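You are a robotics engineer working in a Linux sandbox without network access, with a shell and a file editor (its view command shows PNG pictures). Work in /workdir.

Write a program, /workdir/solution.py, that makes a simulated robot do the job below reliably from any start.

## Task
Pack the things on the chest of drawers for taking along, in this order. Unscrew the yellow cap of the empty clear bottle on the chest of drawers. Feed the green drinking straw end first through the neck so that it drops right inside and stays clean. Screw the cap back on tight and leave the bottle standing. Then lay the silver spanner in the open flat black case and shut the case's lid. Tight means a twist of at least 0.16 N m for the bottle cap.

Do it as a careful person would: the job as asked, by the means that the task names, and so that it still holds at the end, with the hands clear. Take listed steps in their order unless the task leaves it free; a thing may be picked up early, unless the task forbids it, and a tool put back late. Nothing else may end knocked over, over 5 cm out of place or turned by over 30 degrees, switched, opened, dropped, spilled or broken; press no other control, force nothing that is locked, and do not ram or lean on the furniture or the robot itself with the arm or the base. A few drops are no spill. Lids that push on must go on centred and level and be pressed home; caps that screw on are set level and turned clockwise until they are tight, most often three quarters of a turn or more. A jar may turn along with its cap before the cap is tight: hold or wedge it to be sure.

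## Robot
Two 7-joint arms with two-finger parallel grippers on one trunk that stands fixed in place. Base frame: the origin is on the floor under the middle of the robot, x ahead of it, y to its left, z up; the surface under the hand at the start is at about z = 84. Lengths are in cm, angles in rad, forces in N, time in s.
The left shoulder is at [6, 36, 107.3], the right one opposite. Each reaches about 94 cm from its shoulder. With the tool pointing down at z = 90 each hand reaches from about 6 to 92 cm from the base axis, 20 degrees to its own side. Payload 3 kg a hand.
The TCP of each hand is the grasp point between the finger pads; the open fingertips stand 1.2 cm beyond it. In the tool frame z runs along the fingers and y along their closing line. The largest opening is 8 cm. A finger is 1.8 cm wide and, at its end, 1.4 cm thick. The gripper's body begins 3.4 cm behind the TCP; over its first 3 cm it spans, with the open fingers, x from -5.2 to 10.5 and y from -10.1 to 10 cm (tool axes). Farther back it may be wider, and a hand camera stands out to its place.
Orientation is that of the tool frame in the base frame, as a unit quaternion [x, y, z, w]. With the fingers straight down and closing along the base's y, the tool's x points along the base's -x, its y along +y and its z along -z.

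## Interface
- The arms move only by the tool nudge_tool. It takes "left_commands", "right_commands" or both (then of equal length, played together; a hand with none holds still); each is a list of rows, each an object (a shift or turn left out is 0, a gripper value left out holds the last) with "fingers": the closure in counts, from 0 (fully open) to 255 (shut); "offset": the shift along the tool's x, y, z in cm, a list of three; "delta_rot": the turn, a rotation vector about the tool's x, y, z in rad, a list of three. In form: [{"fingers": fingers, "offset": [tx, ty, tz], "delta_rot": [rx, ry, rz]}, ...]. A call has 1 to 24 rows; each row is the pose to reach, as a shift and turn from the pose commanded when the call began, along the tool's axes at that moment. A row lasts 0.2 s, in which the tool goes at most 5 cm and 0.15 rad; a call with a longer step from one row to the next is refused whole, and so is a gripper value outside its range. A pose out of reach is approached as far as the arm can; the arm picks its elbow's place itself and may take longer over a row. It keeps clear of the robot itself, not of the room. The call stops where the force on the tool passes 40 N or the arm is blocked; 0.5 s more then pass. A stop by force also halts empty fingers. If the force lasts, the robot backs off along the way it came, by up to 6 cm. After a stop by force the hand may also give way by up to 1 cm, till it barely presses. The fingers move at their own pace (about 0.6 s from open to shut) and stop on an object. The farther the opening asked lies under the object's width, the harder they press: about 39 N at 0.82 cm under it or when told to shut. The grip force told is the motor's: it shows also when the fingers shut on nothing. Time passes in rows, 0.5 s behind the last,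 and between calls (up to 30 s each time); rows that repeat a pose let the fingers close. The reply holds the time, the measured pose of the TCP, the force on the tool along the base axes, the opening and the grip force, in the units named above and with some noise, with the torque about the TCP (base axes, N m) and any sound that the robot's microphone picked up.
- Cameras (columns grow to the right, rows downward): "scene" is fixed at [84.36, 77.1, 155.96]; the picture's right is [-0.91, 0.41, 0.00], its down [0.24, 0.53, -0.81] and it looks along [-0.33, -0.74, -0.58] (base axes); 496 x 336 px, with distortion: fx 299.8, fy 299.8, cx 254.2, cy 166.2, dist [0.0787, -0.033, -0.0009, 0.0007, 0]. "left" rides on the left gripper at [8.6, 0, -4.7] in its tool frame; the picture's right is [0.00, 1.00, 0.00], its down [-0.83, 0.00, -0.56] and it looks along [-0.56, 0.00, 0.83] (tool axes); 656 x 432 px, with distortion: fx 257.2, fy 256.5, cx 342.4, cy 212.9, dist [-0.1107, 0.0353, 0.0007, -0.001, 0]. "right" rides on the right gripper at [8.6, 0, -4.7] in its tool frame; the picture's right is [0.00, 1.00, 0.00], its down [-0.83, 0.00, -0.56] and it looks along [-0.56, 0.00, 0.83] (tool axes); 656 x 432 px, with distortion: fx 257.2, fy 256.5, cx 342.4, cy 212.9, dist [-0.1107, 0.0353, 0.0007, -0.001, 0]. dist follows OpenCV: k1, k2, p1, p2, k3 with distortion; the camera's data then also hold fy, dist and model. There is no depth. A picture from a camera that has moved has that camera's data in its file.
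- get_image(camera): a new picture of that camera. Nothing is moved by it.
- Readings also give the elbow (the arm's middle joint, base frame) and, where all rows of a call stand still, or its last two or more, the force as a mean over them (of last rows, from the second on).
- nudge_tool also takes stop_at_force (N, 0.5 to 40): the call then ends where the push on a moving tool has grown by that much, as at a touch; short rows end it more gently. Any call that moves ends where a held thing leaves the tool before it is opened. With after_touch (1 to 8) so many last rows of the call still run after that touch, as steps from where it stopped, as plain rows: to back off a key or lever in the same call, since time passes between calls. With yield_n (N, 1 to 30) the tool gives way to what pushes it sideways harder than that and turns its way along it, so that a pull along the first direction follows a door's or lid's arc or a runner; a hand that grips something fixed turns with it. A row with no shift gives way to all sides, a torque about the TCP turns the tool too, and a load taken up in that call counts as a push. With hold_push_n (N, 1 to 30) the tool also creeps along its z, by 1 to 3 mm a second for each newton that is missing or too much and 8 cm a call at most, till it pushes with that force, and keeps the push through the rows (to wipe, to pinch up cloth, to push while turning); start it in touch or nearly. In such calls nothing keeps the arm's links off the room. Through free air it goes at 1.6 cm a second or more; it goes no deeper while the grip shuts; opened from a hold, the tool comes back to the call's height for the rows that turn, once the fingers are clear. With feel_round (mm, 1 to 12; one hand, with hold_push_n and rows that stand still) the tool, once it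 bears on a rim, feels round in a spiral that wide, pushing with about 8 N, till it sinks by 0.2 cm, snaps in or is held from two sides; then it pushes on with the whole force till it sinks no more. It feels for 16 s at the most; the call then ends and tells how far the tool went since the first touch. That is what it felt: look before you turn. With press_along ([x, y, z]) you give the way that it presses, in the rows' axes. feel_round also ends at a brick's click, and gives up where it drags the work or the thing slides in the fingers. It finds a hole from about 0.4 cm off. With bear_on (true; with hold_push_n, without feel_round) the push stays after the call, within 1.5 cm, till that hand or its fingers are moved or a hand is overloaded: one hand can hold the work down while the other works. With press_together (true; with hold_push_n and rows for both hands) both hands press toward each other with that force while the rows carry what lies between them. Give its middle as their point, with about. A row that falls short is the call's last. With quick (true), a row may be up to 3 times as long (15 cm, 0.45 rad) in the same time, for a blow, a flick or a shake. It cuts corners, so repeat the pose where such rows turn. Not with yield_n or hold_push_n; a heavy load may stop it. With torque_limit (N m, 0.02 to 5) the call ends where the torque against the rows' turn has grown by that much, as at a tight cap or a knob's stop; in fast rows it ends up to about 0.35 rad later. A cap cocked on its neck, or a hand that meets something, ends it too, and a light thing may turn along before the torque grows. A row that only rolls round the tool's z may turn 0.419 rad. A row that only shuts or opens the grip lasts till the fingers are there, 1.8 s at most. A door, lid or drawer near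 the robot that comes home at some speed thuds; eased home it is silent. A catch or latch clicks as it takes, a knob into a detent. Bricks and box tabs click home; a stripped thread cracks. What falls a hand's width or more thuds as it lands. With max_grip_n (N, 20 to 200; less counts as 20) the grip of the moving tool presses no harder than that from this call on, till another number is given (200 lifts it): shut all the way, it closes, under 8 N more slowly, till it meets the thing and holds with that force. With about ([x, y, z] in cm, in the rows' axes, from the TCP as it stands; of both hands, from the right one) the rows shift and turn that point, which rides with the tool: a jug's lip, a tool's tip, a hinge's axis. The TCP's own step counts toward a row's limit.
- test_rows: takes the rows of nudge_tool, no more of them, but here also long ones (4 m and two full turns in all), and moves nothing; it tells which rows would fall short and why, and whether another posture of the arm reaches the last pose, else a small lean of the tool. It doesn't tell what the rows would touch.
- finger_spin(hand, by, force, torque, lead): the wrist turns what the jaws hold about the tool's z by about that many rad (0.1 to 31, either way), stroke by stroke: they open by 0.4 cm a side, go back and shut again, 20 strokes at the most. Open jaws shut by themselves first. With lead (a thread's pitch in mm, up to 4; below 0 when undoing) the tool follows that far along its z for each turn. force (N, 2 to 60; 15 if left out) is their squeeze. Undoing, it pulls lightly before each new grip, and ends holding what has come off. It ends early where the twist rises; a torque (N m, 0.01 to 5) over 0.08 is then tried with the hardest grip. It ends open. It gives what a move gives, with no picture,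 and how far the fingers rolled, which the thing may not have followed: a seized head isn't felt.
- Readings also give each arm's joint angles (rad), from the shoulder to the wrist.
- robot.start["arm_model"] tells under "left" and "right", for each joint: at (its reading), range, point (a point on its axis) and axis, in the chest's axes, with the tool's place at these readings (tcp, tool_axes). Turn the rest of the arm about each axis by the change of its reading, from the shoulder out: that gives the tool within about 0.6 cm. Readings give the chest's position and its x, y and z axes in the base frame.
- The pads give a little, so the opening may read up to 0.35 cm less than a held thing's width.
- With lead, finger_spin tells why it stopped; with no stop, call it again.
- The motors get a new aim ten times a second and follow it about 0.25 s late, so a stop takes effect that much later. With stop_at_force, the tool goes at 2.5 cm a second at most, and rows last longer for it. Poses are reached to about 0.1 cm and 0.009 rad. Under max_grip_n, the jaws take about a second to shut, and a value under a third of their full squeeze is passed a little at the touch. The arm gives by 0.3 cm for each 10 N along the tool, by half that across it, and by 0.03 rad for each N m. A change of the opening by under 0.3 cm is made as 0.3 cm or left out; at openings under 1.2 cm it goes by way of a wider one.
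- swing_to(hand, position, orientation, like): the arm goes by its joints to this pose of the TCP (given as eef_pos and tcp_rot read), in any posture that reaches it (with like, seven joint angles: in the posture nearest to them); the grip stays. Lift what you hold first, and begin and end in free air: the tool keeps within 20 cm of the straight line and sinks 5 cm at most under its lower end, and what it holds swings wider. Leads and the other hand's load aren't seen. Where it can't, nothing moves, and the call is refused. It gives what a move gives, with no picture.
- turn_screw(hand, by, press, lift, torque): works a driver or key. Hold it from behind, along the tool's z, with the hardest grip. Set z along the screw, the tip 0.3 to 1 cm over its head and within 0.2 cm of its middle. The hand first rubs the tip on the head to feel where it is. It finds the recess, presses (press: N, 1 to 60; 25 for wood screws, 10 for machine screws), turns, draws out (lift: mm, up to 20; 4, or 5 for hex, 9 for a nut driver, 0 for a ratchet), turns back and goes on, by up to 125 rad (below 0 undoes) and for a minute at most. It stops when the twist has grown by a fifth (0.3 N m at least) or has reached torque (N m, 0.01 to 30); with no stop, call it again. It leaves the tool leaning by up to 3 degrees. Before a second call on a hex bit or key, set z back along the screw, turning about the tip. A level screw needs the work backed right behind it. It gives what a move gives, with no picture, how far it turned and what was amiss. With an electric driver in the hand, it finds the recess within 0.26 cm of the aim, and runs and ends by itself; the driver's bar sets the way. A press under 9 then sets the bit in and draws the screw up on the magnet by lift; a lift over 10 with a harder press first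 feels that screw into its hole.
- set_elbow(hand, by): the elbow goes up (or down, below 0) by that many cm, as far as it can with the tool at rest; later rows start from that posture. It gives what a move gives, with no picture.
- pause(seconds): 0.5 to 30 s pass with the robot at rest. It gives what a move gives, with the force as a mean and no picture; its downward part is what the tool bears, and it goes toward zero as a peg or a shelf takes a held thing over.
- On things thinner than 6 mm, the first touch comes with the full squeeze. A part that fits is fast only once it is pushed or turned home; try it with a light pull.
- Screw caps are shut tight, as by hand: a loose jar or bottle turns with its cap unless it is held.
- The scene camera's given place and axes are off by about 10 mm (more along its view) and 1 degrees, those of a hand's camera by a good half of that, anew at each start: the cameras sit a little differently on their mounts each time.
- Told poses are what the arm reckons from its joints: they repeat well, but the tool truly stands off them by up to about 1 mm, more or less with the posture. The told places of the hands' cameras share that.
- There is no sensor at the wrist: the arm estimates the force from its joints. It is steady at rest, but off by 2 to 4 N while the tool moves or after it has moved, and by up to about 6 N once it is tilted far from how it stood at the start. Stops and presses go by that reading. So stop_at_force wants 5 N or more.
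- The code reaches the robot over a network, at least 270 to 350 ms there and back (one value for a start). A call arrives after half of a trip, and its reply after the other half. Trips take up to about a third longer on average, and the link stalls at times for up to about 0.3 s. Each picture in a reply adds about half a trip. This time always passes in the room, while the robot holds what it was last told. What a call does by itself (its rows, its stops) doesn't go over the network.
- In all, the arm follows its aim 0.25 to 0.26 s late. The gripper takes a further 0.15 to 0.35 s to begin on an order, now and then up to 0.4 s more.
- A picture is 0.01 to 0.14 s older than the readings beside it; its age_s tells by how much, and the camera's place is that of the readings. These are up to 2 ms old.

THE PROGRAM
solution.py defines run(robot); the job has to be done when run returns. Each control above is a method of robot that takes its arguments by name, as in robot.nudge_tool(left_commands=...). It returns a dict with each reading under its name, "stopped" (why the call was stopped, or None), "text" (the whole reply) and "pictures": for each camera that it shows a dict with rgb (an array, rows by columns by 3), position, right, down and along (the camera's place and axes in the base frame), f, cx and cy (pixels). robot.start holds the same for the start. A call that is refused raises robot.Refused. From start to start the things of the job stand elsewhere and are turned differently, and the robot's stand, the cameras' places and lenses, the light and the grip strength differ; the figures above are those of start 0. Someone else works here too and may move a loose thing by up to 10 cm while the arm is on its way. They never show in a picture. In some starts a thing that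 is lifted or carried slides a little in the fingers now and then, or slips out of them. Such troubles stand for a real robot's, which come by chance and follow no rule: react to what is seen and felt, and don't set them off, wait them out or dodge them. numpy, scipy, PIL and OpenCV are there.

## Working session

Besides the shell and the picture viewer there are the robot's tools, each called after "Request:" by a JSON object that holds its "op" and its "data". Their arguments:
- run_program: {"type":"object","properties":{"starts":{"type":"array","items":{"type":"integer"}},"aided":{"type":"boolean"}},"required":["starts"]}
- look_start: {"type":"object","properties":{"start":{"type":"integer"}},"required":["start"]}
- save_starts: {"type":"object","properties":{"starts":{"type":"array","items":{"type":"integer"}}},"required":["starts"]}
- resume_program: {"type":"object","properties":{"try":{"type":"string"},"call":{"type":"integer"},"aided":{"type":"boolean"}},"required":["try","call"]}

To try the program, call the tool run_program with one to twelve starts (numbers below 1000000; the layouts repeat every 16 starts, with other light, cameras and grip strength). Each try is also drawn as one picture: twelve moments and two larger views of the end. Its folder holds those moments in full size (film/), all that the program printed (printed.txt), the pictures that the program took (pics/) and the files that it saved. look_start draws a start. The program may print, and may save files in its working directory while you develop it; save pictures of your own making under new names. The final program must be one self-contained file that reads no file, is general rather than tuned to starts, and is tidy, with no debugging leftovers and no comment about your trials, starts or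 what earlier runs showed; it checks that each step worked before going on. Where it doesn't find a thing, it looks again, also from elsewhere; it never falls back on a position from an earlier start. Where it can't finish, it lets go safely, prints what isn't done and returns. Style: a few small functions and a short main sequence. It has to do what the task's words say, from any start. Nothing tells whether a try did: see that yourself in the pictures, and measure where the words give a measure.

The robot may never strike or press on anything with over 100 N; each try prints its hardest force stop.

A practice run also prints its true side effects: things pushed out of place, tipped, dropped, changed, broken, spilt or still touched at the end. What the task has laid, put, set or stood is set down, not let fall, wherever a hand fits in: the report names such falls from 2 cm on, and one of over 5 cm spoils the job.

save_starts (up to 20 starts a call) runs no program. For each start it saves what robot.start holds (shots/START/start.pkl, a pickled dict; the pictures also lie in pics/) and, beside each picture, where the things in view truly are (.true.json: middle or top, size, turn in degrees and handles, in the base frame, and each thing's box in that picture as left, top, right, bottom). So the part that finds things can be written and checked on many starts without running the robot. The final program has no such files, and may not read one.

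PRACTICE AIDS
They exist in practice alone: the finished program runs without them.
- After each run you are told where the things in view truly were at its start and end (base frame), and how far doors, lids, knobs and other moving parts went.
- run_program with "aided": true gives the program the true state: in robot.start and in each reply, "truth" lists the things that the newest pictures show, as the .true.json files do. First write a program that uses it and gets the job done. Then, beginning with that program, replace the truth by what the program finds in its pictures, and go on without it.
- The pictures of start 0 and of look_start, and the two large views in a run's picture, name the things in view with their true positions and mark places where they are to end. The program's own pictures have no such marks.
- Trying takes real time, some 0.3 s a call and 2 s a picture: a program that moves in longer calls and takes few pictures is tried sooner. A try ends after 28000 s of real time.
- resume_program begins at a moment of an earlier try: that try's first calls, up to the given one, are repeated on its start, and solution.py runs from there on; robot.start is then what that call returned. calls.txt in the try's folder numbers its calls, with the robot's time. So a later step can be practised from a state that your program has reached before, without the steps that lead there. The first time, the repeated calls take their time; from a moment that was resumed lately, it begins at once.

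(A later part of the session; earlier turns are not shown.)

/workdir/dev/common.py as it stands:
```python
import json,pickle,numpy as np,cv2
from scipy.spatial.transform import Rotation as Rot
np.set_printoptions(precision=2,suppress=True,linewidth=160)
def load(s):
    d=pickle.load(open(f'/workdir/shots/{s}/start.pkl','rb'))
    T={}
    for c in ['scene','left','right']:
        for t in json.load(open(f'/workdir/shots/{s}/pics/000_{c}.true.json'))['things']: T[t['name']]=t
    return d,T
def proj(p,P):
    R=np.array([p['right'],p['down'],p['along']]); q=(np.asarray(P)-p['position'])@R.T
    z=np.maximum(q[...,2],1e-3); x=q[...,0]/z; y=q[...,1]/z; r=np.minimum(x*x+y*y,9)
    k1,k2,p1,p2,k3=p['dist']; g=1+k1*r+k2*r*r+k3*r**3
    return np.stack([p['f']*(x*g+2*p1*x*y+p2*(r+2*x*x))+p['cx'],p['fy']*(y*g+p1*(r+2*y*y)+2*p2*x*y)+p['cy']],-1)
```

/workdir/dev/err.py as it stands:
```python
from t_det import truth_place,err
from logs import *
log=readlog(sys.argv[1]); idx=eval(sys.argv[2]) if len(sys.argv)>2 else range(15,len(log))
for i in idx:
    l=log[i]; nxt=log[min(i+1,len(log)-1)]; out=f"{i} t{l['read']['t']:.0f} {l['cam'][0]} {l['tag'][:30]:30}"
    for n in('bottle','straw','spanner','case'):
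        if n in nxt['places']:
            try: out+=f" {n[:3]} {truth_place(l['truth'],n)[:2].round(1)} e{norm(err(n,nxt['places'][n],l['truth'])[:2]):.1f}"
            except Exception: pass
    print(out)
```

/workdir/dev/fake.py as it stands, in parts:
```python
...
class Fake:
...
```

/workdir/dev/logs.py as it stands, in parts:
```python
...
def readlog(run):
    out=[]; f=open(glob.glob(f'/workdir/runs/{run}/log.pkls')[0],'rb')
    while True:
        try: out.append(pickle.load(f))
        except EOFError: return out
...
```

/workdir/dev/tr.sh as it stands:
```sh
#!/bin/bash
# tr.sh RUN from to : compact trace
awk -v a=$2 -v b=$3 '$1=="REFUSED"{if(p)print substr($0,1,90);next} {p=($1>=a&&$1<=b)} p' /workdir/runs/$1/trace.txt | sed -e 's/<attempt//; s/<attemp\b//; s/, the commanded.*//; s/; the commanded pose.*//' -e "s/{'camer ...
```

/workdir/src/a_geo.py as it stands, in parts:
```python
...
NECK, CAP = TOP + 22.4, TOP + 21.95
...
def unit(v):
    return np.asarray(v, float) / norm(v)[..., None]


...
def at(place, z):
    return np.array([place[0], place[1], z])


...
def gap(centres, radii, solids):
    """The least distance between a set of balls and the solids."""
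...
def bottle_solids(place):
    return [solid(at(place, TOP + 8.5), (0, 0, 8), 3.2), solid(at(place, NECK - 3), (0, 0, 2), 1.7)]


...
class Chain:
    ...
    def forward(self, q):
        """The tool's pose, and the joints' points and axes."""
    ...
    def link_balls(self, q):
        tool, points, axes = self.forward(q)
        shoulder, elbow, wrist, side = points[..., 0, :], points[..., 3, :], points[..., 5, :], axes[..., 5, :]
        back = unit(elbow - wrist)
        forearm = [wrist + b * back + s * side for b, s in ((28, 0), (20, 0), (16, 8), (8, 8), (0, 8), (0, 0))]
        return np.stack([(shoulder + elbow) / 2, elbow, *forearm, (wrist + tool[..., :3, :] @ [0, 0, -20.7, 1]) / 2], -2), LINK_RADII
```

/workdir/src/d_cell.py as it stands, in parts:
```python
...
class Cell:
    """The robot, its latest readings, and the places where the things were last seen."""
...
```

Request:
{"op": "run_program", "data": {"starts": [1,2,3,4,5,6,7,9], "aided": true}}

```text
start 1: the program ran to its end; ended at 228 s after 108 calls; force stops 0; side effects: spare bottle was pushed out of place; spare bottle/cap is still touched; picture: runs/017_start1/film.png
truly, at the start (base frame, cm): empty bottle middle [83.2, -7.7, 95.2], turned -27.0 degrees; drinking straw middle [77.6, 21.0, 84.3], turned 135.0 degrees; spare bottle top [83.2, -7.7, 84.4], turned -27.0 degrees; spanner middle [41.7, -4.8, 84.3], turned -120.0 degrees; tool case top [58.3, -17.0, 84.4], turned -40.0 degrees; tool case lid middle [65.0, -9.1, 92.8], turned to 115.0 degrees (shut 0.0, open 115.0)
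truly, at the end (base frame, cm): empty bottle middle [54.0, 4.6, 95.2], turned -28.0 degrees; drinking straw middle [77.3, 21.2, 84.3], turned 135.0 degrees; spare bottle top [54.0, 4.6, 84.4], turned -28.0 degrees; spanner middle [41.7, -4.8, 84.3], turned -120.0 degrees; tool case top [58.3, -17.0, 84.4], turned -40.0 degrees; tool case lid middle [65.0, -9.1, 92.8], turned to 115.0 degrees (shut 0.0, open 115.0); bottle cap middle [65.4, -5.6, 124.4], turned -29.0 degrees; desk fan plug middle [98.8, -5.5, 104.0], turned -135.0 degrees; tool case middle [58.3, -17.0, 85.7], turned -40.0 degrees; desk fan vanes middle [95.3, 22.6, 110.5], turned to 0.0 degrees (shut 0.0, open 180.0)
truly, parts that move: tool case lid turns from 0 (shut) to 115 (open) degrees: 115 at the start, 115 to 115 on the way, 115 at the end; desk fan vanes turns from 0 (shut) to 180 (open) degrees: 0 at the start, 0 to 0 on the way, 0 at the end; top chest drawer slides from 0 (shut) to 343 (open) mm: 0 at the start, 0 to 0 on the way, 0 at the end; desk fan speed dial turns from 0 (shut) to 120 (open) degrees: 0 at the start, 0 to 0 on the way, 0 at the end
feed_straw: the straw is not to be seen in the hand
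feed_straw: the straw is not to be seen in the hand
feed_straw: the straw is not to be seen in the hand
feed_straw: the straw is not to be seen in the hand
feed_straw: the straw is not to be seen in the hand
Not done: feed_straw, screw_cap_on, put_bottle_back, lay_spanner, shut_lid

start 2: the program ran to its end; ended at 179 s after 86 calls; force stops 0; side effects: spare bottle/cap is still touched; picture: runs/017_start2/film.png
truly, at the start (base frame, cm): empty bottle middle [74.8, -8.8, 95.2], turned 48.0 degrees; drinking straw middle [81.1, 17.5, 84.3], turned 135.0 degrees; spare bottle top [74.8, -8.8, 84.4], turned 48.0 degrees; spanner middle [56.7, -1.0, 84.3], turned 127.0 degrees; tool case top [62.8, -23.9, 84.4], turned 147.0 degrees; tool case lid middle [57.2, -32.6, 92.8], turned to 115.0 degrees (shut 0.0, open 115.0); bottle cap middle [74.8, -8.8, 106.0], turned 48.0 degrees
truly, at the end (base frame, cm): empty bottle middle [74.8, -8.8, 95.2], turned 48.0 degrees; drinking straw middle [81.0, 17.6, 84.3], turned 136.0 degrees; spare bottle top [74.8, -8.8, 84.4], turned 48.0 degrees; spanner middle [56.7, -1.0, 84.3], turned 127.0 degrees; tool case top [62.8, -23.9, 84.4], turned 147.0 degrees; tool case lid middle [57.2, -32.6, 92.8], turned to 115.0 degrees (shut 0.0, open 115.0); bottle cap middle [59.0, -12.9, 123.1], turned -128.0 degrees; desk fan plug middle [102.3, -9.0, 104.0], turned -135.0 degrees; tool case middle [62.8, -23.9, 85.7], turned 147.0 degrees; desk fan vanes middle [98.8, 19.1, 110.5], turned to 0.0 degrees (shut 0.0, open 180.0)
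truly, parts that move: tool case lid turns from 0 (shut) to 115 (open) degrees: 115 at the start, 115 to 115 on the way, 115 at the end; desk fan vanes turns from 0 (shut) to 180 (open) degrees: 0 at the start, 0 to 0 on the way, 0 at the end; top chest drawer slides from 0 (shut) to 343 (open) mm: 0 at the start, 0 to 0 on the way, 0 at the end; desk fan speed dial turns from 0 (shut) to 120 (open) degrees: 0 at the start, 0 to 0 on the way, 0 at the end; second chest drawer slides from 0 (shut) to 343 (open) mm: 0 at the start, 0 to 0 on the way, 0 at the end
feed_straw: the straw is not to be seen in the hand
feed_straw: the straw is not to be seen in the hand
feed_straw: the straw is not to be seen in the hand
feed_straw: the straw is not to be seen in the hand
feed_straw: the straw is not to be seen in the hand
Not done: feed_straw, screw_cap_on, put_bottle_back, lay_spanner, shut_lid

start 3: the program ran to its end; ended at 180 s after 84 calls; force stops 1, the hardest at 40 N; side effects: spare bottle/cap is still touched; spare bottle is still touched; picture: runs/017_start3/film.png
truly, at the start (base frame, cm): empty bottle middle [58.3, 11.4, 95.2], turned -76.0 degrees; drinking straw middle [77.6, 21.0, 84.3], turned 135.0 degrees; spare bottle top [58.3, 11.4, 84.4], turned -76.0 degrees; spanner middle [44.3, -4.1, 84.3], turned -121.0 degrees; tool case top [67.8, -9.7, 84.4], turned 36.0 degrees; tool case lid middle [61.8, -1.3, 92.8], turned to 115.0 degrees (shut 0.0, open 115.0); bottle cap middle [58.3, 11.4, 106.0], turned -76.0 degrees
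truly, at the end (base frame, cm): empty bottle middle [58.3, 11.4, 95.1], turned -77.0 degrees; drinking straw middle [77.6, 21.0, 84.3], turned 135.0 degrees; spare bottle top [58.3, 11.4, 84.3], turned -77.0 degrees; spanner middle [44.3, -4.1, 84.3], turned -121.0 degrees; tool case top [67.8, -9.7, 84.4], turned 36.0 degrees; tool case lid middle [61.8, -1.3, 92.8], turned to 115.0 degrees (shut 0.0, open 115.0); bottle cap middle [43.1, 7.4, 124.4], turned 115.0 degrees; top chest drawer middle [73.9, 11.0, 71.4], slid to 0.0 (shut 0.0, open 34.3); desk fan speed dial middle [92.9, 24.3, 88.7], turned to 0.0 degrees (shut 0.0, open 120.0); tool case middle [67.8, -9.7, 85.7], turned 36.0 degrees; desk fan middle [98.7, 20.2, 103.9], turned -125.0 degrees; desk fan vanes middle [95.3, 22.6, 110.5], turned to 0.0 degrees (shut 0.0, open 180.0); desk fan cord middle [101.4, 0.9, 87.8]; desk fan plug middle [98.8, -5.5, 104.0], turned -135.0 degrees; second chest drawer middle [73.8, 11.0, 54.0], slid to 0.0 (shut 0.0, open 34.3)
truly, parts that move: tool case lid turns from 0 (shut) to 115 (open) degrees: 115 at the start, 115 to 115 on the way, 115 at the end; desk fan vanes turns from 0 (shut) to 180 (open) degrees: 0 at the start, 0 to 0 on the way, 0 at the end; top chest drawer slides from 0 (shut) to 343 (open) mm: 0 at the start, 0 to 0 on the way, 0 at the end; desk fan speed dial turns from 0 (shut) to 120 (open) degrees: 0 at the start, 0 to 0 on the way, 0 at the end; second chest drawer slides from 0 (shut) to 343 (open) mm: 0 at the start, 0 to 0 on the way, 0 at the end
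feed_straw: stopped in row 4 (left hand): the arm was blocked (forearm on something outside); the commanded pose is now the measured one
feed_straw: stopped in row 4 (left hand): the arm was blocked (forearm on something outside); the commanded pose is now the measured one
feed_straw: stopped in row 4 (left hand): the arm was blocked (forearm on something outside); the commanded pose is now the measured one
feed_straw: stopped in row 4 (left hand): the force on the tool passed its limit at 40 N (the readings are from after the stop); the commanded pose is now the measured one
feed_straw: stopped in row 4 (left hand): the arm was blocked (forearm on something outside); the commanded pose is now the measured one
Not done: feed_straw, screw_cap_on, put_bottle_back, lay_spanner, shut_lid

start 4: the program ran to its end; ended at 329 s after 141 calls; force stops 0; side effects: none; picture: runs/017_start4/film.png
truly, at the start (base frame, cm): empty bottle middle [69.3, 3.0, 95.2], turned 24.0 degrees; drinking straw middle [77.6, 21.0, 84.3], turned 135.0 degrees; spare bottle top [69.3, 3.0, 84.4], turned 24.0 degrees; spanner middle [55.2, -2.3, 84.3], turned 41.0 degrees; tool case top [65.5, -15.2, 84.4], turned -55.0 degrees; tool case lid middle [74.0, -9.2, 92.8], turned to 115.0 degrees (shut 0.0, open 115.0); bottle cap middle [69.3, 3.0, 106.0], turned 24.0 degrees
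truly, at the end (base frame, cm): empty bottle middle [69.3, 2.9, 95.2], turned 33.0 degrees; drinking straw middle [70.1, 3.1, 95.1], turned 72.0 degrees; spare bottle top [69.3, 2.9, 84.4], turned 33.0 degrees; tool case lid middle [63.7, -16.2, 88.6], turned to -0.0 degrees (shut 0.0, open 115.0); tool case middle [63.7, -16.2, 85.7], turned -56.0 degrees; bottle cap middle [69.3, 2.9, 106.0], turned -154.0 degrees; desk fan plug middle [98.8, -5.5, 104.0], turned -135.0 degrees
truly, parts that move: tool case lid turns from 0 (shut) to 115 (open) degrees: 115 at the start, -0 to 115 on the way, -0 at the end; desk fan vanes turns from 0 (shut) to 180 (open) degrees: 0 at the start, 0 to 0 on the way, 0 at the end; top chest drawer slides from 0 (shut) to 343 (open) mm: 0 at the start, 0 to 0 on the way, 0 at the end; desk fan speed dial turns from 0 (shut) to 120 (open) degrees: 0 at the start, 0 to 0 on the way, 0 at the end; second chest drawer slides from 0 (shut) to 343 (open) mm: 0 at the start, 0 to 0 on the way, 0 at the end
Done.

start 5: the program ran to its end; ended at 315 s after 144 calls; force stops 0; side effects: none; picture: runs/017_start5/film.png
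truly, at the start (base frame, cm): empty bottle middle [70.6, 0.2, 95.2], turned 111.0 degrees; drinking straw middle [74.0, 24.5, 84.3], turned 135.0 degrees; spare bottle top [70.6, 0.2, 84.4], turned 111.0 degrees; spanner middle [54.9, 4.3, 84.3], turned 67.0 degrees; tool case top [60.0, -18.6, 84.4], turned 16.0 degrees; tool case lid middle [57.1, -8.7, 92.8], turned to 115.0 degrees (shut 0.0, open 115.0); bottle cap middle [70.6, 0.2, 106.0], turned 111.0 degrees
truly, at the end (base frame, cm): empty bottle middle [70.5, 0.1, 95.2], turned 112.0 degrees; drinking straw middle [70.4, 0.2, 95.1], turned -163.0 degrees; spare bottle top [70.5, 0.1, 84.4], turned 112.0 degrees; tool case top [60.1, -18.6, 84.4], turned 16.0 degrees; tool case lid middle [60.1, -18.6, 88.6], turned to -0.0 degrees (shut 0.0, open 115.0); tool case middle [60.1, -18.6, 85.7], turned 16.0 degrees; bottle cap middle [70.5, 0.1, 106.0], turned -72.0 degrees; desk fan plug middle [95.3, -1.9, 104.0], turned -135.0 degrees
truly, parts that move: tool case lid turns from 0 (shut) to 115 (open) degrees: 115 at the start, -0 to 115 on the way, -0 at the end; desk fan vanes turns from 0 (shut) to 180 (open) degrees: 0 at the start, 0 to 0 on the way, 0 at the end; top chest drawer slides from 0 (shut) to 343 (open) mm: 0 at the start, 0 to 0 on the way, 0 at the end; desk fan speed dial turns from 0 (shut) to 120 (open) degrees: 0 at the start, 0 to 0 on the way, 0 at the end; second chest drawer slides from 0 (shut) to 343 (open) mm: 0 at the start, 0 to 0 on the way, 0 at the end
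Done.

start 6: the program ran to its end; ended at 422 s after 197 calls; force stops 0; side effects: none; picture: runs/017_start6/film.png
truly, at the start (base frame, cm): empty bottle middle [63.6, 16.3, 95.2], turned 95.0 degrees; drinking straw middle [77.6, 21.0, 84.3], turned 135.0 degrees; spare bottle top [63.6, 16.3, 84.4], turned 95.0 degrees; spanner middle [55.2, 1.3, 84.3], turned 65.0 degrees; tool case top [64.9, -19.9, 84.4], turned 73.0 degrees; tool case lid middle [55.0, -16.9, 92.8], turned to 115.0 degrees (shut 0.0, open 115.0); bottle cap middle [63.6, 16.3, 106.0], turned 95.0 degrees
truly, at the end (base frame, cm): empty bottle middle [63.7, 16.1, 95.2], turned 89.0 degrees; drinking straw middle [63.6, 15.9, 95.1], turned 157.0 degrees; spare bottle top [63.7, 16.1, 84.4], turned 89.0 degrees; tool case top [64.9, -19.9, 84.4], turned 73.0 degrees; tool case lid middle [65.0, -20.0, 88.6], turned to -0.0 degrees (shut 0.0, open 115.0); tool case middle [64.9, -19.9, 85.7], turned 73.0 degrees; desk fan plug middle [98.8, -5.5, 104.0], turned -135.0 degrees; bottle cap middle [63.7, 16.1, 106.0], turned -85.0 degrees; desk fan cord middle [101.4, 0.9, 87.8]
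truly, parts that move: tool case lid turns from 0 (shut) to 115 (open) degrees: 115 at the start, -0 to 115 on the way, -0 at the end; desk fan vanes turns from 0 (shut) to 180 (open) degrees: 0 at the start, 0 to 0 on the way, 0 at the end; top chest drawer slides from 0 (shut) to 343 (open) mm: 0 at the start, 0 to 0 on the way, 0 at the end; desk fan speed dial turns from 0 (shut) to 120 (open) degrees: 0 at the start, 0 to 0 on the way, 0 at the end; second chest drawer slides from 0 (shut) to 343 (open) mm: 0 at the start, 0 to 0 on the way, 0 at the end
lay_spanner: stopped (right hand): the held thing left the tool; the commanded pose is now the measured one
Done.

start 7: the program ran to its end; ended at 608 s after 345 calls; force stops 0; side effects: none; picture: runs/017_start7/film.png
truly, at the start (base frame, cm): empty bottle middle [62.5, 58.1, 95.2], turned 162.0 degrees; drinking straw middle [35.0, 69.7, 84.3], turned 180.0 degrees; spare bottle top [62.5, 58.1, 84.4], turned 162.0 degrees; spanner middle [33.2, 38.8, 84.3], turned 118.0 degrees; tool case top [55.4, 34.4, 84.4], turned -82.0 degrees; tool case lid middle [65.6, 35.9, 92.8], turned to 115.0 degrees (shut 0.0, open 115.0); bottle cap middle [62.5, 58.1, 106.0], turned 162.0 degrees; desk fan vanes middle [46.4, 83.3, 110.5], turned to 0.0 degrees (shut 0.0, open 180.0)
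truly, at the end (base frame, cm): empty bottle middle [61.6, 57.0, 95.2], turned 168.0 degrees; drinking straw middle [61.4, 57.2, 95.1], turned 141.0 degrees; spare bottle top [61.6, 57.0, 84.4], turned 168.0 degrees; tool case lid middle [50.6, 33.7, 88.6], turned to -0.0 degrees (shut 0.0, open 115.0); tool case middle [50.6, 33.7, 85.7], turned -79.0 degrees; bottle cap middle [61.6, 57.0, 106.0], turned 138.0 degrees; desk fan vanes middle [46.4, 83.3, 110.5], turned to 0.0 degrees (shut 0.0, open 180.0); desk fan plug middle [68.7, 66.0, 104.0], turned -90.0 degrees; top chest drawer middle [39.5, 60.0, 71.4], slid to 0.0 (shut 0.0, open 34.3)
truly, parts that move: tool case lid turns from 0 (shut) to 115 (open) degrees: 115 at the start, -0 to 115 on the way, -0 at the end; desk fan vanes turns from 0 (shut) to 180 (open) degrees: 0 at the start, 0 to 0 on the way, 0 at the end; desk fan speed dial turns from 0 (shut) to 120 (open) degrees: 0 at the start, 0 to 0 on the way, 0 at the end; top chest drawer slides from 0 (shut) to 343 (open) mm: 0 at the start, 0 to 0 on the way, 0 at the end; second chest drawer slides from 0 (shut) to 343 (open) mm: 0 at the start, 0 to 0 on the way, 0 at the end
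screw_cap_on: the cap has not met the neck
screw_cap_on: the cap has not met the neck
Done.

start 9: the program ran to its end; ended at 425 s after 202 calls; force stops 0; side effects: tool case was pushed out of place; picture: runs/017_start9/film.png
truly, at the start (base frame, cm): empty bottle middle [74.0, -1.5, 95.2], turned -146.0 degrees; drinking straw middle [77.6, 21.0, 84.3], turned 135.0 degrees; spare bottle top [74.0, -1.5, 84.4], turned -146.0 degrees; spanner middle [56.8, -9.6, 84.3], turned -129.0 degrees; tool case top [67.0, -17.5, 84.4], turned -140.0 degrees; tool case lid middle [73.7, -25.4, 92.8], turned to 115.0 degrees (shut 0.0, open 115.0); bottle cap middle [74.0, -1.5, 106.0], turned -146.0 degrees
truly, at the end (base frame, cm): empty bottle middle [74.0, -1.4, 95.2], turned -142.0 degrees; drinking straw middle [74.0, -1.5, 95.1], turned 146.0 degrees; spare bottle top [74.0, -1.4, 84.4], turned -142.0 degrees; spanner middle [58.2, -8.5, 84.7], turned -138.0 degrees; tool case top [59.6, -9.2, 84.4], turned -139.0 degrees; tool case lid middle [59.5, -9.2, 88.6], turned to -0.0 degrees (shut 0.0, open 115.0); tool case middle [59.6, -9.2, 85.7], turned -139.0 degrees; bottle cap middle [74.0, -1.4, 106.0], turned 21.0 degrees; top chest drawer middle [73.9, 11.0, 71.4], slid to 0.0 (shut 0.0, open 34.3); desk fan plug middle [98.8, -5.5, 104.0], turned -135.0 degrees
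truly, parts that move: tool case lid turns from 0 (shut) to 115 (open) degrees: 115 at the start, -0 to 115 on the way, -0 at the end; desk fan vanes turns from 0 (shut) to 180 (open) degrees: 0 at the start, 0 to 0 on the way, 0 at the end; top chest drawer slides from 0 (shut) to 343 (open) mm: 0 at the start, 0 to 0 on the way, 0 at the end; desk fan speed dial turns from 0 (shut) to 120 (open) degrees: 0 at the start, 0 to 0 on the way, 0 at the end; second chest drawer slides from 0 (shut) to 343 (open) mm: 0 at the start, 0 to 0 on the way, 0 at the end
lay_spanner: the spanner has moved
shut_lid: no hand can get at the case
shut_lid: the case has moved
Done.
```

```bash
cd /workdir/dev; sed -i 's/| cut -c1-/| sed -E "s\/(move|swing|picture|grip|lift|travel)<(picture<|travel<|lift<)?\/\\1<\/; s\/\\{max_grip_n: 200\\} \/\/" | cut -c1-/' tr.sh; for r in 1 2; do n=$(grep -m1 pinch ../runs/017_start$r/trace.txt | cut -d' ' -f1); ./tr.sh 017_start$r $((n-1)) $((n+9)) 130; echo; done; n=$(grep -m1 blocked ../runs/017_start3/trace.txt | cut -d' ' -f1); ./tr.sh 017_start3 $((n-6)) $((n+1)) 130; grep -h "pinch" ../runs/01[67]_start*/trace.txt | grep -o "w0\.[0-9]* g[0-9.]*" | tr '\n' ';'
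```

```text
78 t189.0 move<feed_straw L  [71.81,15.7,85.38] F[0.3,0.3,1.4] w2.57 g0.0 
79 t190.5 grip<pinch<feed_straw L [71.8,15.68,85.35] F[-0.2,0.4,1.2] w1.25 g0.0 
80 t191.8 grip<pinch<feed_straw L [71.8,15.68,85.35] F[0.2,0.6,1.2] w0.7 g0.0 
81 t193.1 grip<pinch<feed_straw L [71.8,15.68,85.35] F[0.0,0.6,1.1] w1.21 g0.0 
82 t194.3 grip<pinch<feed_straw L [71.8,15.68,85.35] F[0.1,0.4,1.0] w0.62 g0.0 
83 t196.4 move<take_rod<feed_straw L  [71.74,15.68,93.34] F[-0.8,0.6,-1.4] w0.62 g0.1 
84 t200.1 swing<feed_straw L  [63.33,-0.32,110.82] F[-0.6,1.3,-0.3] w0.62 g0.0  dq0.05
85 t202.6 swing<feed_straw L  [62.56,8.13,116.71] F[-1.0,1.3,-0.9] w0.62 g0.0  dq0.03
86 t205.2 swing<feed_straw L  [54.63,5.42,129.76] F[-0.5,0.3,0.6] w0.62 g0.0  dq0.01
87 t205.2 picture<feed_straw L [54.63,5.42,129.76] F[-0.5,0.3,0.6] w0.62 g0.0  pic27
88 t205.2 picture<feed_straw R [63.32,-8.54,127.21] F[0.4,-0.5,1.6] w3.0 g41.7  pic28

64 t155.4 move<feed_straw L  [75.41,11.85,85.28] F[-2.3,-0.7,-0.7] w2.51 g0.0 
65 t156.7 grip<pinch<feed_straw L [75.4,11.85,85.3] F[-1.3,-0.9,-1.1] w1.22 g0.1 
66 t158.1 grip<pinch<feed_straw L [75.4,11.85,85.3] F[-1.4,-0.9,-1.0] w0.62 g0.2 
67 t160.2 move<take_rod<feed_straw L  [75.47,11.88,93.33] F[-2.7,0.0,-1.0] w0.62 g0.0 
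68 t163.4 swing<feed_straw L  [69.02,1.94,100.97] F[-1.2,-1.7,-0.8] w0.62 g0.0  dq0.00
69 t165.5 swing<feed_straw L  [75.78,-0.27,126.66] F[-3.4,-3.0,-1.7] w0.62 g0.2  dq0.04
70 t167.1 swing<feed_straw L  [74.53,-7.89,129.9] F[-3.3,-3.1,0.3] w0.62 g0.0  dq0.03
71 t167.1 picture<feed_straw L [74.53,-7.89,129.9] F[-3.3,-3.1,0.3] w0.62 g0.0  pic24
72 t167.1 picture<feed_straw R [58.81,-13.08,123.54] F[0.7,0.3,-2.3] w3.02 g38.5  pic25
73 t167.1 picture<look<watch_neck<feed_straw R [58.81,-13.08,123.54] F[0.7,0.3,-2.3] w3.02 g38.5  pic26
74 t167.1 picture<feed_straw L [74.53,-7.89,129.9] F[-3.3,-3.1,0.3] w0.62 g0.0  pic27

52 t129.3 picture<feed_straw R [65.37,0.36,123.53] F[-1.2,-1.1,-2.4] w3.02 g34.8  pic21
53 t133.7 swing<approach<feed_straw L  [44.91,34.73,106.56] F[0.2,-1.3,-3.6] w7.99 g0.2  dq0.01
54 t136.8 swing<approach<feed_straw L  [30.22,29.85,147.01] F[-0.7,-1.0,-0.6] w7.99 g0.1  dq0.01
55 t140.4 swing<approach<feed_straw L  [71.8,15.08,97.37] F[-0.1,-1.8,-0.1] w7.99 g0.1  dq0.02
56 t142.1 move<approach<feed_straw L  [71.91,15.15,97.27] F[-0.8,-0.6,-0.6] w2.52 g0.0 
57 t142.1 picture<look_again<approach<feed_straw L [71.91,15.15,97.27] F[-0.8,-0.6,-0.6] w2.52 g0.0  pic22
58 t144.6 move<approach<feed_straw L  [72.19,15.21,90.63] F[-0.4,-0.4,0.3] w2.52 g0.1 {stopped: row 4 (left hand): the arm was blo
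59 t146.7 swing<look<watch_neck<feed_straw R  [64.02,-7.38,125.3] F[-1.8,-1.4,-0.2] w3.02 g34.9 {hardest press of base,trunk or ar
w0.68 g0.2;w0.58 g1.3;w0.58 g0.9;w0.59 g1.4;w0.61 g0.5;w0.7 g0.0;w0.62 g0.0;w0.62 g0.2;w0.68 g0.2;w0.59 g1.4;w0.61 g1.7;w0.61 g1.3;w0.63 g0.0;w0.67 g0.0;w0.7 g0.1;w0.63 g0.1;w0.67 g0.0;w0.55 g1.0;w0.59 g1.0;
```

View /workdir/runs/017_start3/film.png

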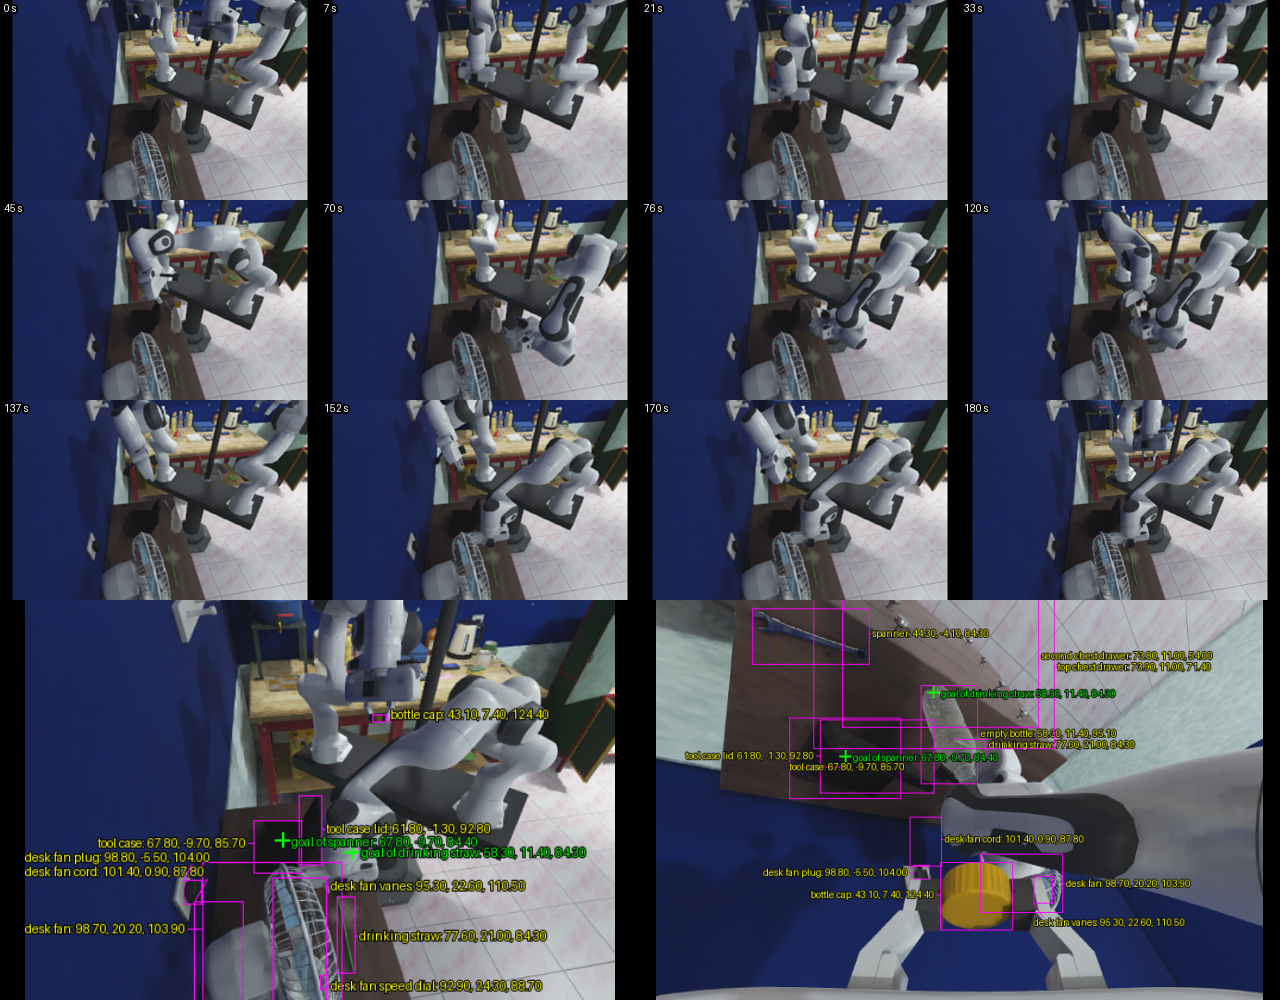

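```bash
cd /workdir/dev; grep -o "hardest press[^}]*" ../runs/017_start3/trace.txt | sort | uniq -c | head -3; cat > t_blk.py <<'E'
from logs import *
from fake import *
log=readlog('017_start3'); r=Fake(3,Chain); c=Cell(r); P=log[23]['places']
for i in (22,23,25):
    q=np.array(log[i]['read']['left_joint angles']); B,R=c.left.chain.link_balls(q); tool,pts,ax=c.left.chain.forward(q)
    print(i,q,tool[:3,3],[round(float(gap(b[None],x,bottle_solids(P['bottle']))),1) for b,x in zip(B,R)])
    back=unit(pts[3]-pts[5]); side=ax[5]; n=at(P['bottle'],NECK)-pts[5]; print('   neck rel wrist: back',n@back,'side',n@side,'third',n@np.cross(back,side), 'wrist',pts[5],'elbow',pts[3])
E
python t_blk.py; n=$(grep -m1 "left the tool" ../runs/017_start6/trace.txt | cut -d' ' -f1); ./tr.sh 017_start6 $((n-5)) $((n+8)) 150; python err.py 017_start6 "range(42,54)" | awk '{print $1,$2,$3,$4,$(NF-7),$(NF-6),$(NF-5),$(NF-4)}'
```

```text
      3 hardest press of base, trunk or arm so far': '40 N', 'stops so far': 1
      1 hardest press of base, trunk or arm so far': '40 N', 'stops so far': 1, 'stopped in row 4 (left hand)': 'the arm was blocked (forearm on something outside); the commanded pose is now the measured one'
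      5 hardest press of base, trunk or arm so far': '42 N', 'stops so far': 2
22 [ 0.11  0.54  0.24  1.57 -0.15  1.04  1.18] [71.91 15.2  97.19] [37.9, 31.9, 24.5, 18.2, 20.4, 16.2, 14.3, 8.2, 9.4]
   neck rel wrist: back -1.180829751178364 side -8.675504421071402 third 11.614561814388798 wrist [ 63.79  18.51 117.9 ] elbow [ 28.85  31.57 130.21]
23 [ 0.12  0.63  0.22  1.62 -0.16  0.9   1.18] [72.25 15.18 90.65] [36.7, 29.3, 21.6, 14.8, 17.4, 13.0, 11.3, 3.7, 5.3]
   neck rel wrist: back 0.18741564055540555 side -8.907569377888825 third 5.274791571358685 wrist [ 63.86  18.73 111.21] elbow [ 30.7   31.27 128.14]
25 [ 0.13  0.62  0.21  1.62 -0.15  0.89  1.19] [72.21 15.11 90.61] [36.8, 29.4, 21.6, 14.8, 17.4, 12.9, 11.2, 3.5, 5.2]
   neck rel wrist: back 0.08107614004464322 side -8.788517676140966 third 5.172112334588657 wrist [ 63.68  18.72 111.1 ] elbow [ 30.58  31.1  128.25]
146 t334.7 swing<look_again<approach<pick_spanner<lay_spanner<at R  [55.19,1.1,89.3] F[-0.7,-0.5,2.0] w3.27 g0.1  dq0.00
147 t335.9 move<pick_spanner<lay_spanner R  [55.01,1.1,85.36] F[-0.5,0.1,1.0] w3.27 g0.0 
148 t337.3 grip<pick_spanner<lay_spanner R [55.0,1.08,85.33] F[-0.6,-1.1,1.2] w0.95 g37.4 
149 t339.3 move<take_rod<pick_spanner<lay_spanner R  [55.02,1.09,93.38] F[-1.1,-0.8,-0.5] w0.95 g36.7 
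150 t342.2 swing<approach<lay_spanner R  [52.65,0.34,100.98] F[-0.3,-0.1,1.1] w0.95 g37.4  dq0.01
151 t343.6 swing<approach<lay_spanner R  [54.97,-1.51,102.84] F[0.1,-1.3,1.2] w0.0 g28.2 {stopped: stopped (right hand): the held thing left the tool
152 t345.1 grip<let_go<recover R [54.81,-1.33,102.86] F[-0.1,-1.8,3.3] w3.31 g0.0 
153 t348.8 swing<look<search<recover R  [41.79,3.17,110.41] F[1.5,-1.8,2.0] w3.31 g0.1  dq0.02
154 t348.8 picture<look<search<recover R [41.79,3.17,110.41] F[1.5,-1.8,2.0] w3.31 g0.1  pic47
155 t352.6 swing<look<search<recover R  [51.04,2.07,117.41] F[-1.9,-0.4,2.4] w3.31 g0.0  dq0.03
156 t352.6 picture<look<search<recover R [51.04,2.07,117.41] F[-1.9,-0.4,2.4] w3.31 g0.0  pic48
157 t355.1 swing<look<search<recover R  [50.43,-2.33,108.01] F[0.1,-0.2,1.5] w3.31 g0.1  dq0.10
158 t355.1 picture<look<search<recover R [50.43,-2.33,108.01] F[0.1,-0.2,1.5] w3.31 g0.1  pic49
159 t359.5 swing<approach<pick_spanner<lay_spanner R  [54.02,-0.8,97.3] F[-1.7,-1.4,1.4] w3.31 g0.0  dq0.05
42 t317 r look_again<approach<pick_spann [55.2 1.3] e0.2 cas
43 t319 r look_again<approach<pick_spann [55.2 1.3] e0.2 cas
44 t323 r look<search<look_again<approac [55.2 1.3] e0.2 cas
45 t327 r look<search<look_again<approac [55.2 1.3] e0.2 cas
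46 t329 r look<search<look_again<approac [55.2 1.3] e0.3 cas
47 t349 r look<search<recover<attempt [54.1 -0.5] e1.9 cas
48 t353 r look<search<recover<attempt [54.1 -0.5] e1.9 cas
49 t355 r look<search<recover<attempt [54.1 -0.5] e0.3 cas
50 t360 r look_again<approach<pick_spann [54.1 -0.5] e0.1 cas
51 t363 r look_again<approach<pick_spann [54.1 -0.5] e0.4 cas
52 t377 r look_again<approach<lay_spanne 67.4 -20.3] e23.5 cas
53 t379 r look_again<approach<lay_spanne 65.2 -19.7] e0.7 cas
```

```bash
cd /workdir/dev; grep -n "screw_cap_on" ../runs/017_start7/trace.txt | grep -v "swing\|picture" | cut -d: -f2- | grep -E "touch|hold_push|spin|^[0-9]+ t[0-9.]+ move<screw" | sed -e "s/'//g; s/, /,/g" | cut -c1-150; python err.py 017_start7 "range(30,48)" | cut -c1-64; echo; grep -E "pull_case" ../runs/017_start9/trace.txt | grep -v "swing\|picture\|REFUSED" | sed -e "s/'//g; s/, /,/g" | cut -c1-130;  python err.py 017_start9 "range(39,57)" | awk '{print $1,$2,$3,$4,$(NF-3),$(NF-2),$(NF-1),$NF}'
```

```text
147 t307.1 move<screw_cap_on<attempt R  [41.56,25.66,113.85] F[-0.3,0.8,0.4] w3.0 g41.7 
148 t310.6 move<lift<touch<screw_cap_on<attempt R {stop_at_force: 5} [41.59,25.65,111.34] F[-0.8,-0.9,1.4] w3.0 g41.5 
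170 t346.1 move<screw_cap_on<attempt R  [41.33,25.91,111.11] F[-0.7,-0.9,-0.5] w3.0 g41.8 
171 t349.6 move<lift<touch<screw_cap_on<attempt R {stop_at_force: 5} [41.3,25.93,108.58] F[0.9,0.0,0.7] w3.0 g42.1 
193 t385.1 move<screw_cap_on<attempt R  [40.53,26.96,108.07] F[-0.9,-0.9,-0.3] w3.0 g42.0 
194 t387.5 move<lift<touch<screw_cap_on<attempt R {stop_at_force: 5} [40.47,26.95,107.07] F[-1.1,-2.0,2.0] w3.0 g41.6 {stopped: "stopped in row 8 (rig
195 t426.1 spin<screw_cap_on<attempt R {by: 12,force: 25,lead: 3,torque: 0.4} [40.42,27.01,106.78] F[-0.8,-1.6,0.0] w4.65 g0.1 {stopped: the twist at 
30 t217 r look<search<look_again<feed_st bot [40.5 26.9] e0.1 st
31 t220 r look<search<look_again<feed_st bot [40.5 26.9] e0.4 st
32 t231 l feed_straw<attempt             bot [40.5 26.9] e0.4 st
33 t231 r feed_straw<attempt             bot [40.5 26.9] e0.4 st
34 t240 r look<search<look_again<feed_st bot [40.5 26.9] e0.4 st
35 t253 r look<search<look_again<feed_st bot [40.5 26.9] e0.4 st
36 t260 r look<search<look_again<feed_st bot [40.5 26.9] e0.1 st
37 t277 l feed_straw<attempt             bot [40.5 26.9] e0.1 st
38 t277 r feed_straw<attempt             bot [40.5 26.9] e0.1 sp
39 t289 l look_again<approach<hold_bottl bot [40.5 26.9] e0.1 sp
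40 t291 l look_again<approach<hold_bottl bot [40.5 26.9] e0.2 sp
41 t304 r look_again<approach<screw_cap_ bot [40.4 27. ] e0.1 sp
42 t305 r look_again<approach<screw_cap_ bot [40.4 27. ] e0.2 sp
43 t316 l look_again<approach<hold_bottl bot [40.5 27. ] e0.1 sp
44 t319 l look_again<approach<hold_bottl bot [40.5 27. ] e0.1 sp
45 t343 r look_again<approach<screw_cap_ bot [40.4 27. ] e0.1 sp
46 t344 r look_again<approach<screw_cap_ bot [40.4 27. ] e0.1 sp
47 t356 l look_again<approach<hold_bottl bot [40.5 27. ] e0.0 sp

161 t354.1 move<approach<pull_case<lower_lid<shut_lid<attempt R  [65.56,-15.64,99.01] F[-0.7,3.8,1.7] w0.0 g22.3 
163 t356.5 move<approach<pull_case<lower_lid<shut_lid<attempt R  [65.43,-15.79,92.02] F[-1.2,2.5,1.4] w0.0 g22.4 
165 t360.8 move<pull_case<lower_lid<shut_lid<attempt R  [61.26,-11.2,86.93] F[0.9,2.4,1.0] w0.0 g22.2 
166 t362.9 move<withdraw<pull_case<lower_lid<shut_lid<attempt R  [61.27,-11.16,99.02] F[0.7,2.6,-1.4] w0.0 g22.0 
169 t367.2 move<approach<pull_case<lower_lid<shut_lid<attempt R  [63.12,-13.12,99.0] F[-0.4,3.0,0.5] w0.0 g22.0 
171 t369.5 move<approach<pull_case<lower_lid<shut_lid<attempt R  [63.16,-12.9,92.04] F[-0.5,3.0,1.2] w0.0 g21.3 
173 t373.8 move<pull_case<lower_lid<shut_lid<attempt R  [58.68,-8.1,87.03] F[1.1,1.9,0.2] w0.0 g22.2 
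174 t375.7 move<withdraw<pull_case<lower_lid<shut_lid<attempt R  [58.81,-8.17,98.96] F[1.0,2.1,-1.0] w0.0 g21.2 
39 t287 r look_again<approach<carry_bott [ 67. -17.5] e0.3
40 t290 r look_again<approach<carry_bott [ 67. -17.5] e0.3
41 t304 r look_again<carry_bottle<put_bo [ 67. -17.5] e0.3
42 t309 r look_again<approach<pick_spann [ 67. -17.5] e0.3
43 t312 r look_again<approach<pick_spann [ 67. -17.5] e0.3
44 t316 r look<search<look_again<approac [ 67. -17.5] e0.3
45 t320 r look<search<look_again<approac [ 67. -17.5] e0.3
46 t322 r look<search<look_again<approac [ 67. -17.5] e0.3
47 t326 r look_again<approach<pick_spann [ 67. -17.5] e0.3
48 t329 r look_again<approach<pick_spann [ 67. -17.5] e0.3
49 t337 r look_again<approach<lay_spanne [ 67. -17.5] e0.1
50 t340 r look_again<approach<lay_spanne [ 67. -17.5] e0.2
51 t349 r look_again<lay_spanner<attempt [ 67. -17.5] e0.2
52 t354 r look_again<approach<pull_case< [ 67. -17.5] e0.2
53 t356 r look_again<approach<pull_case< [ 67. -17.5] e3.3
54 t363 r look_again<pull_case<lower_lid [ 64.7 -14.5] e0.5
55 t367 r look_again<approach<pull_case< [ 64.7 -14.5] e0.3
56 t370 r look_again<approach<pull_case< [ 64.7 -14.5] e3.4
```

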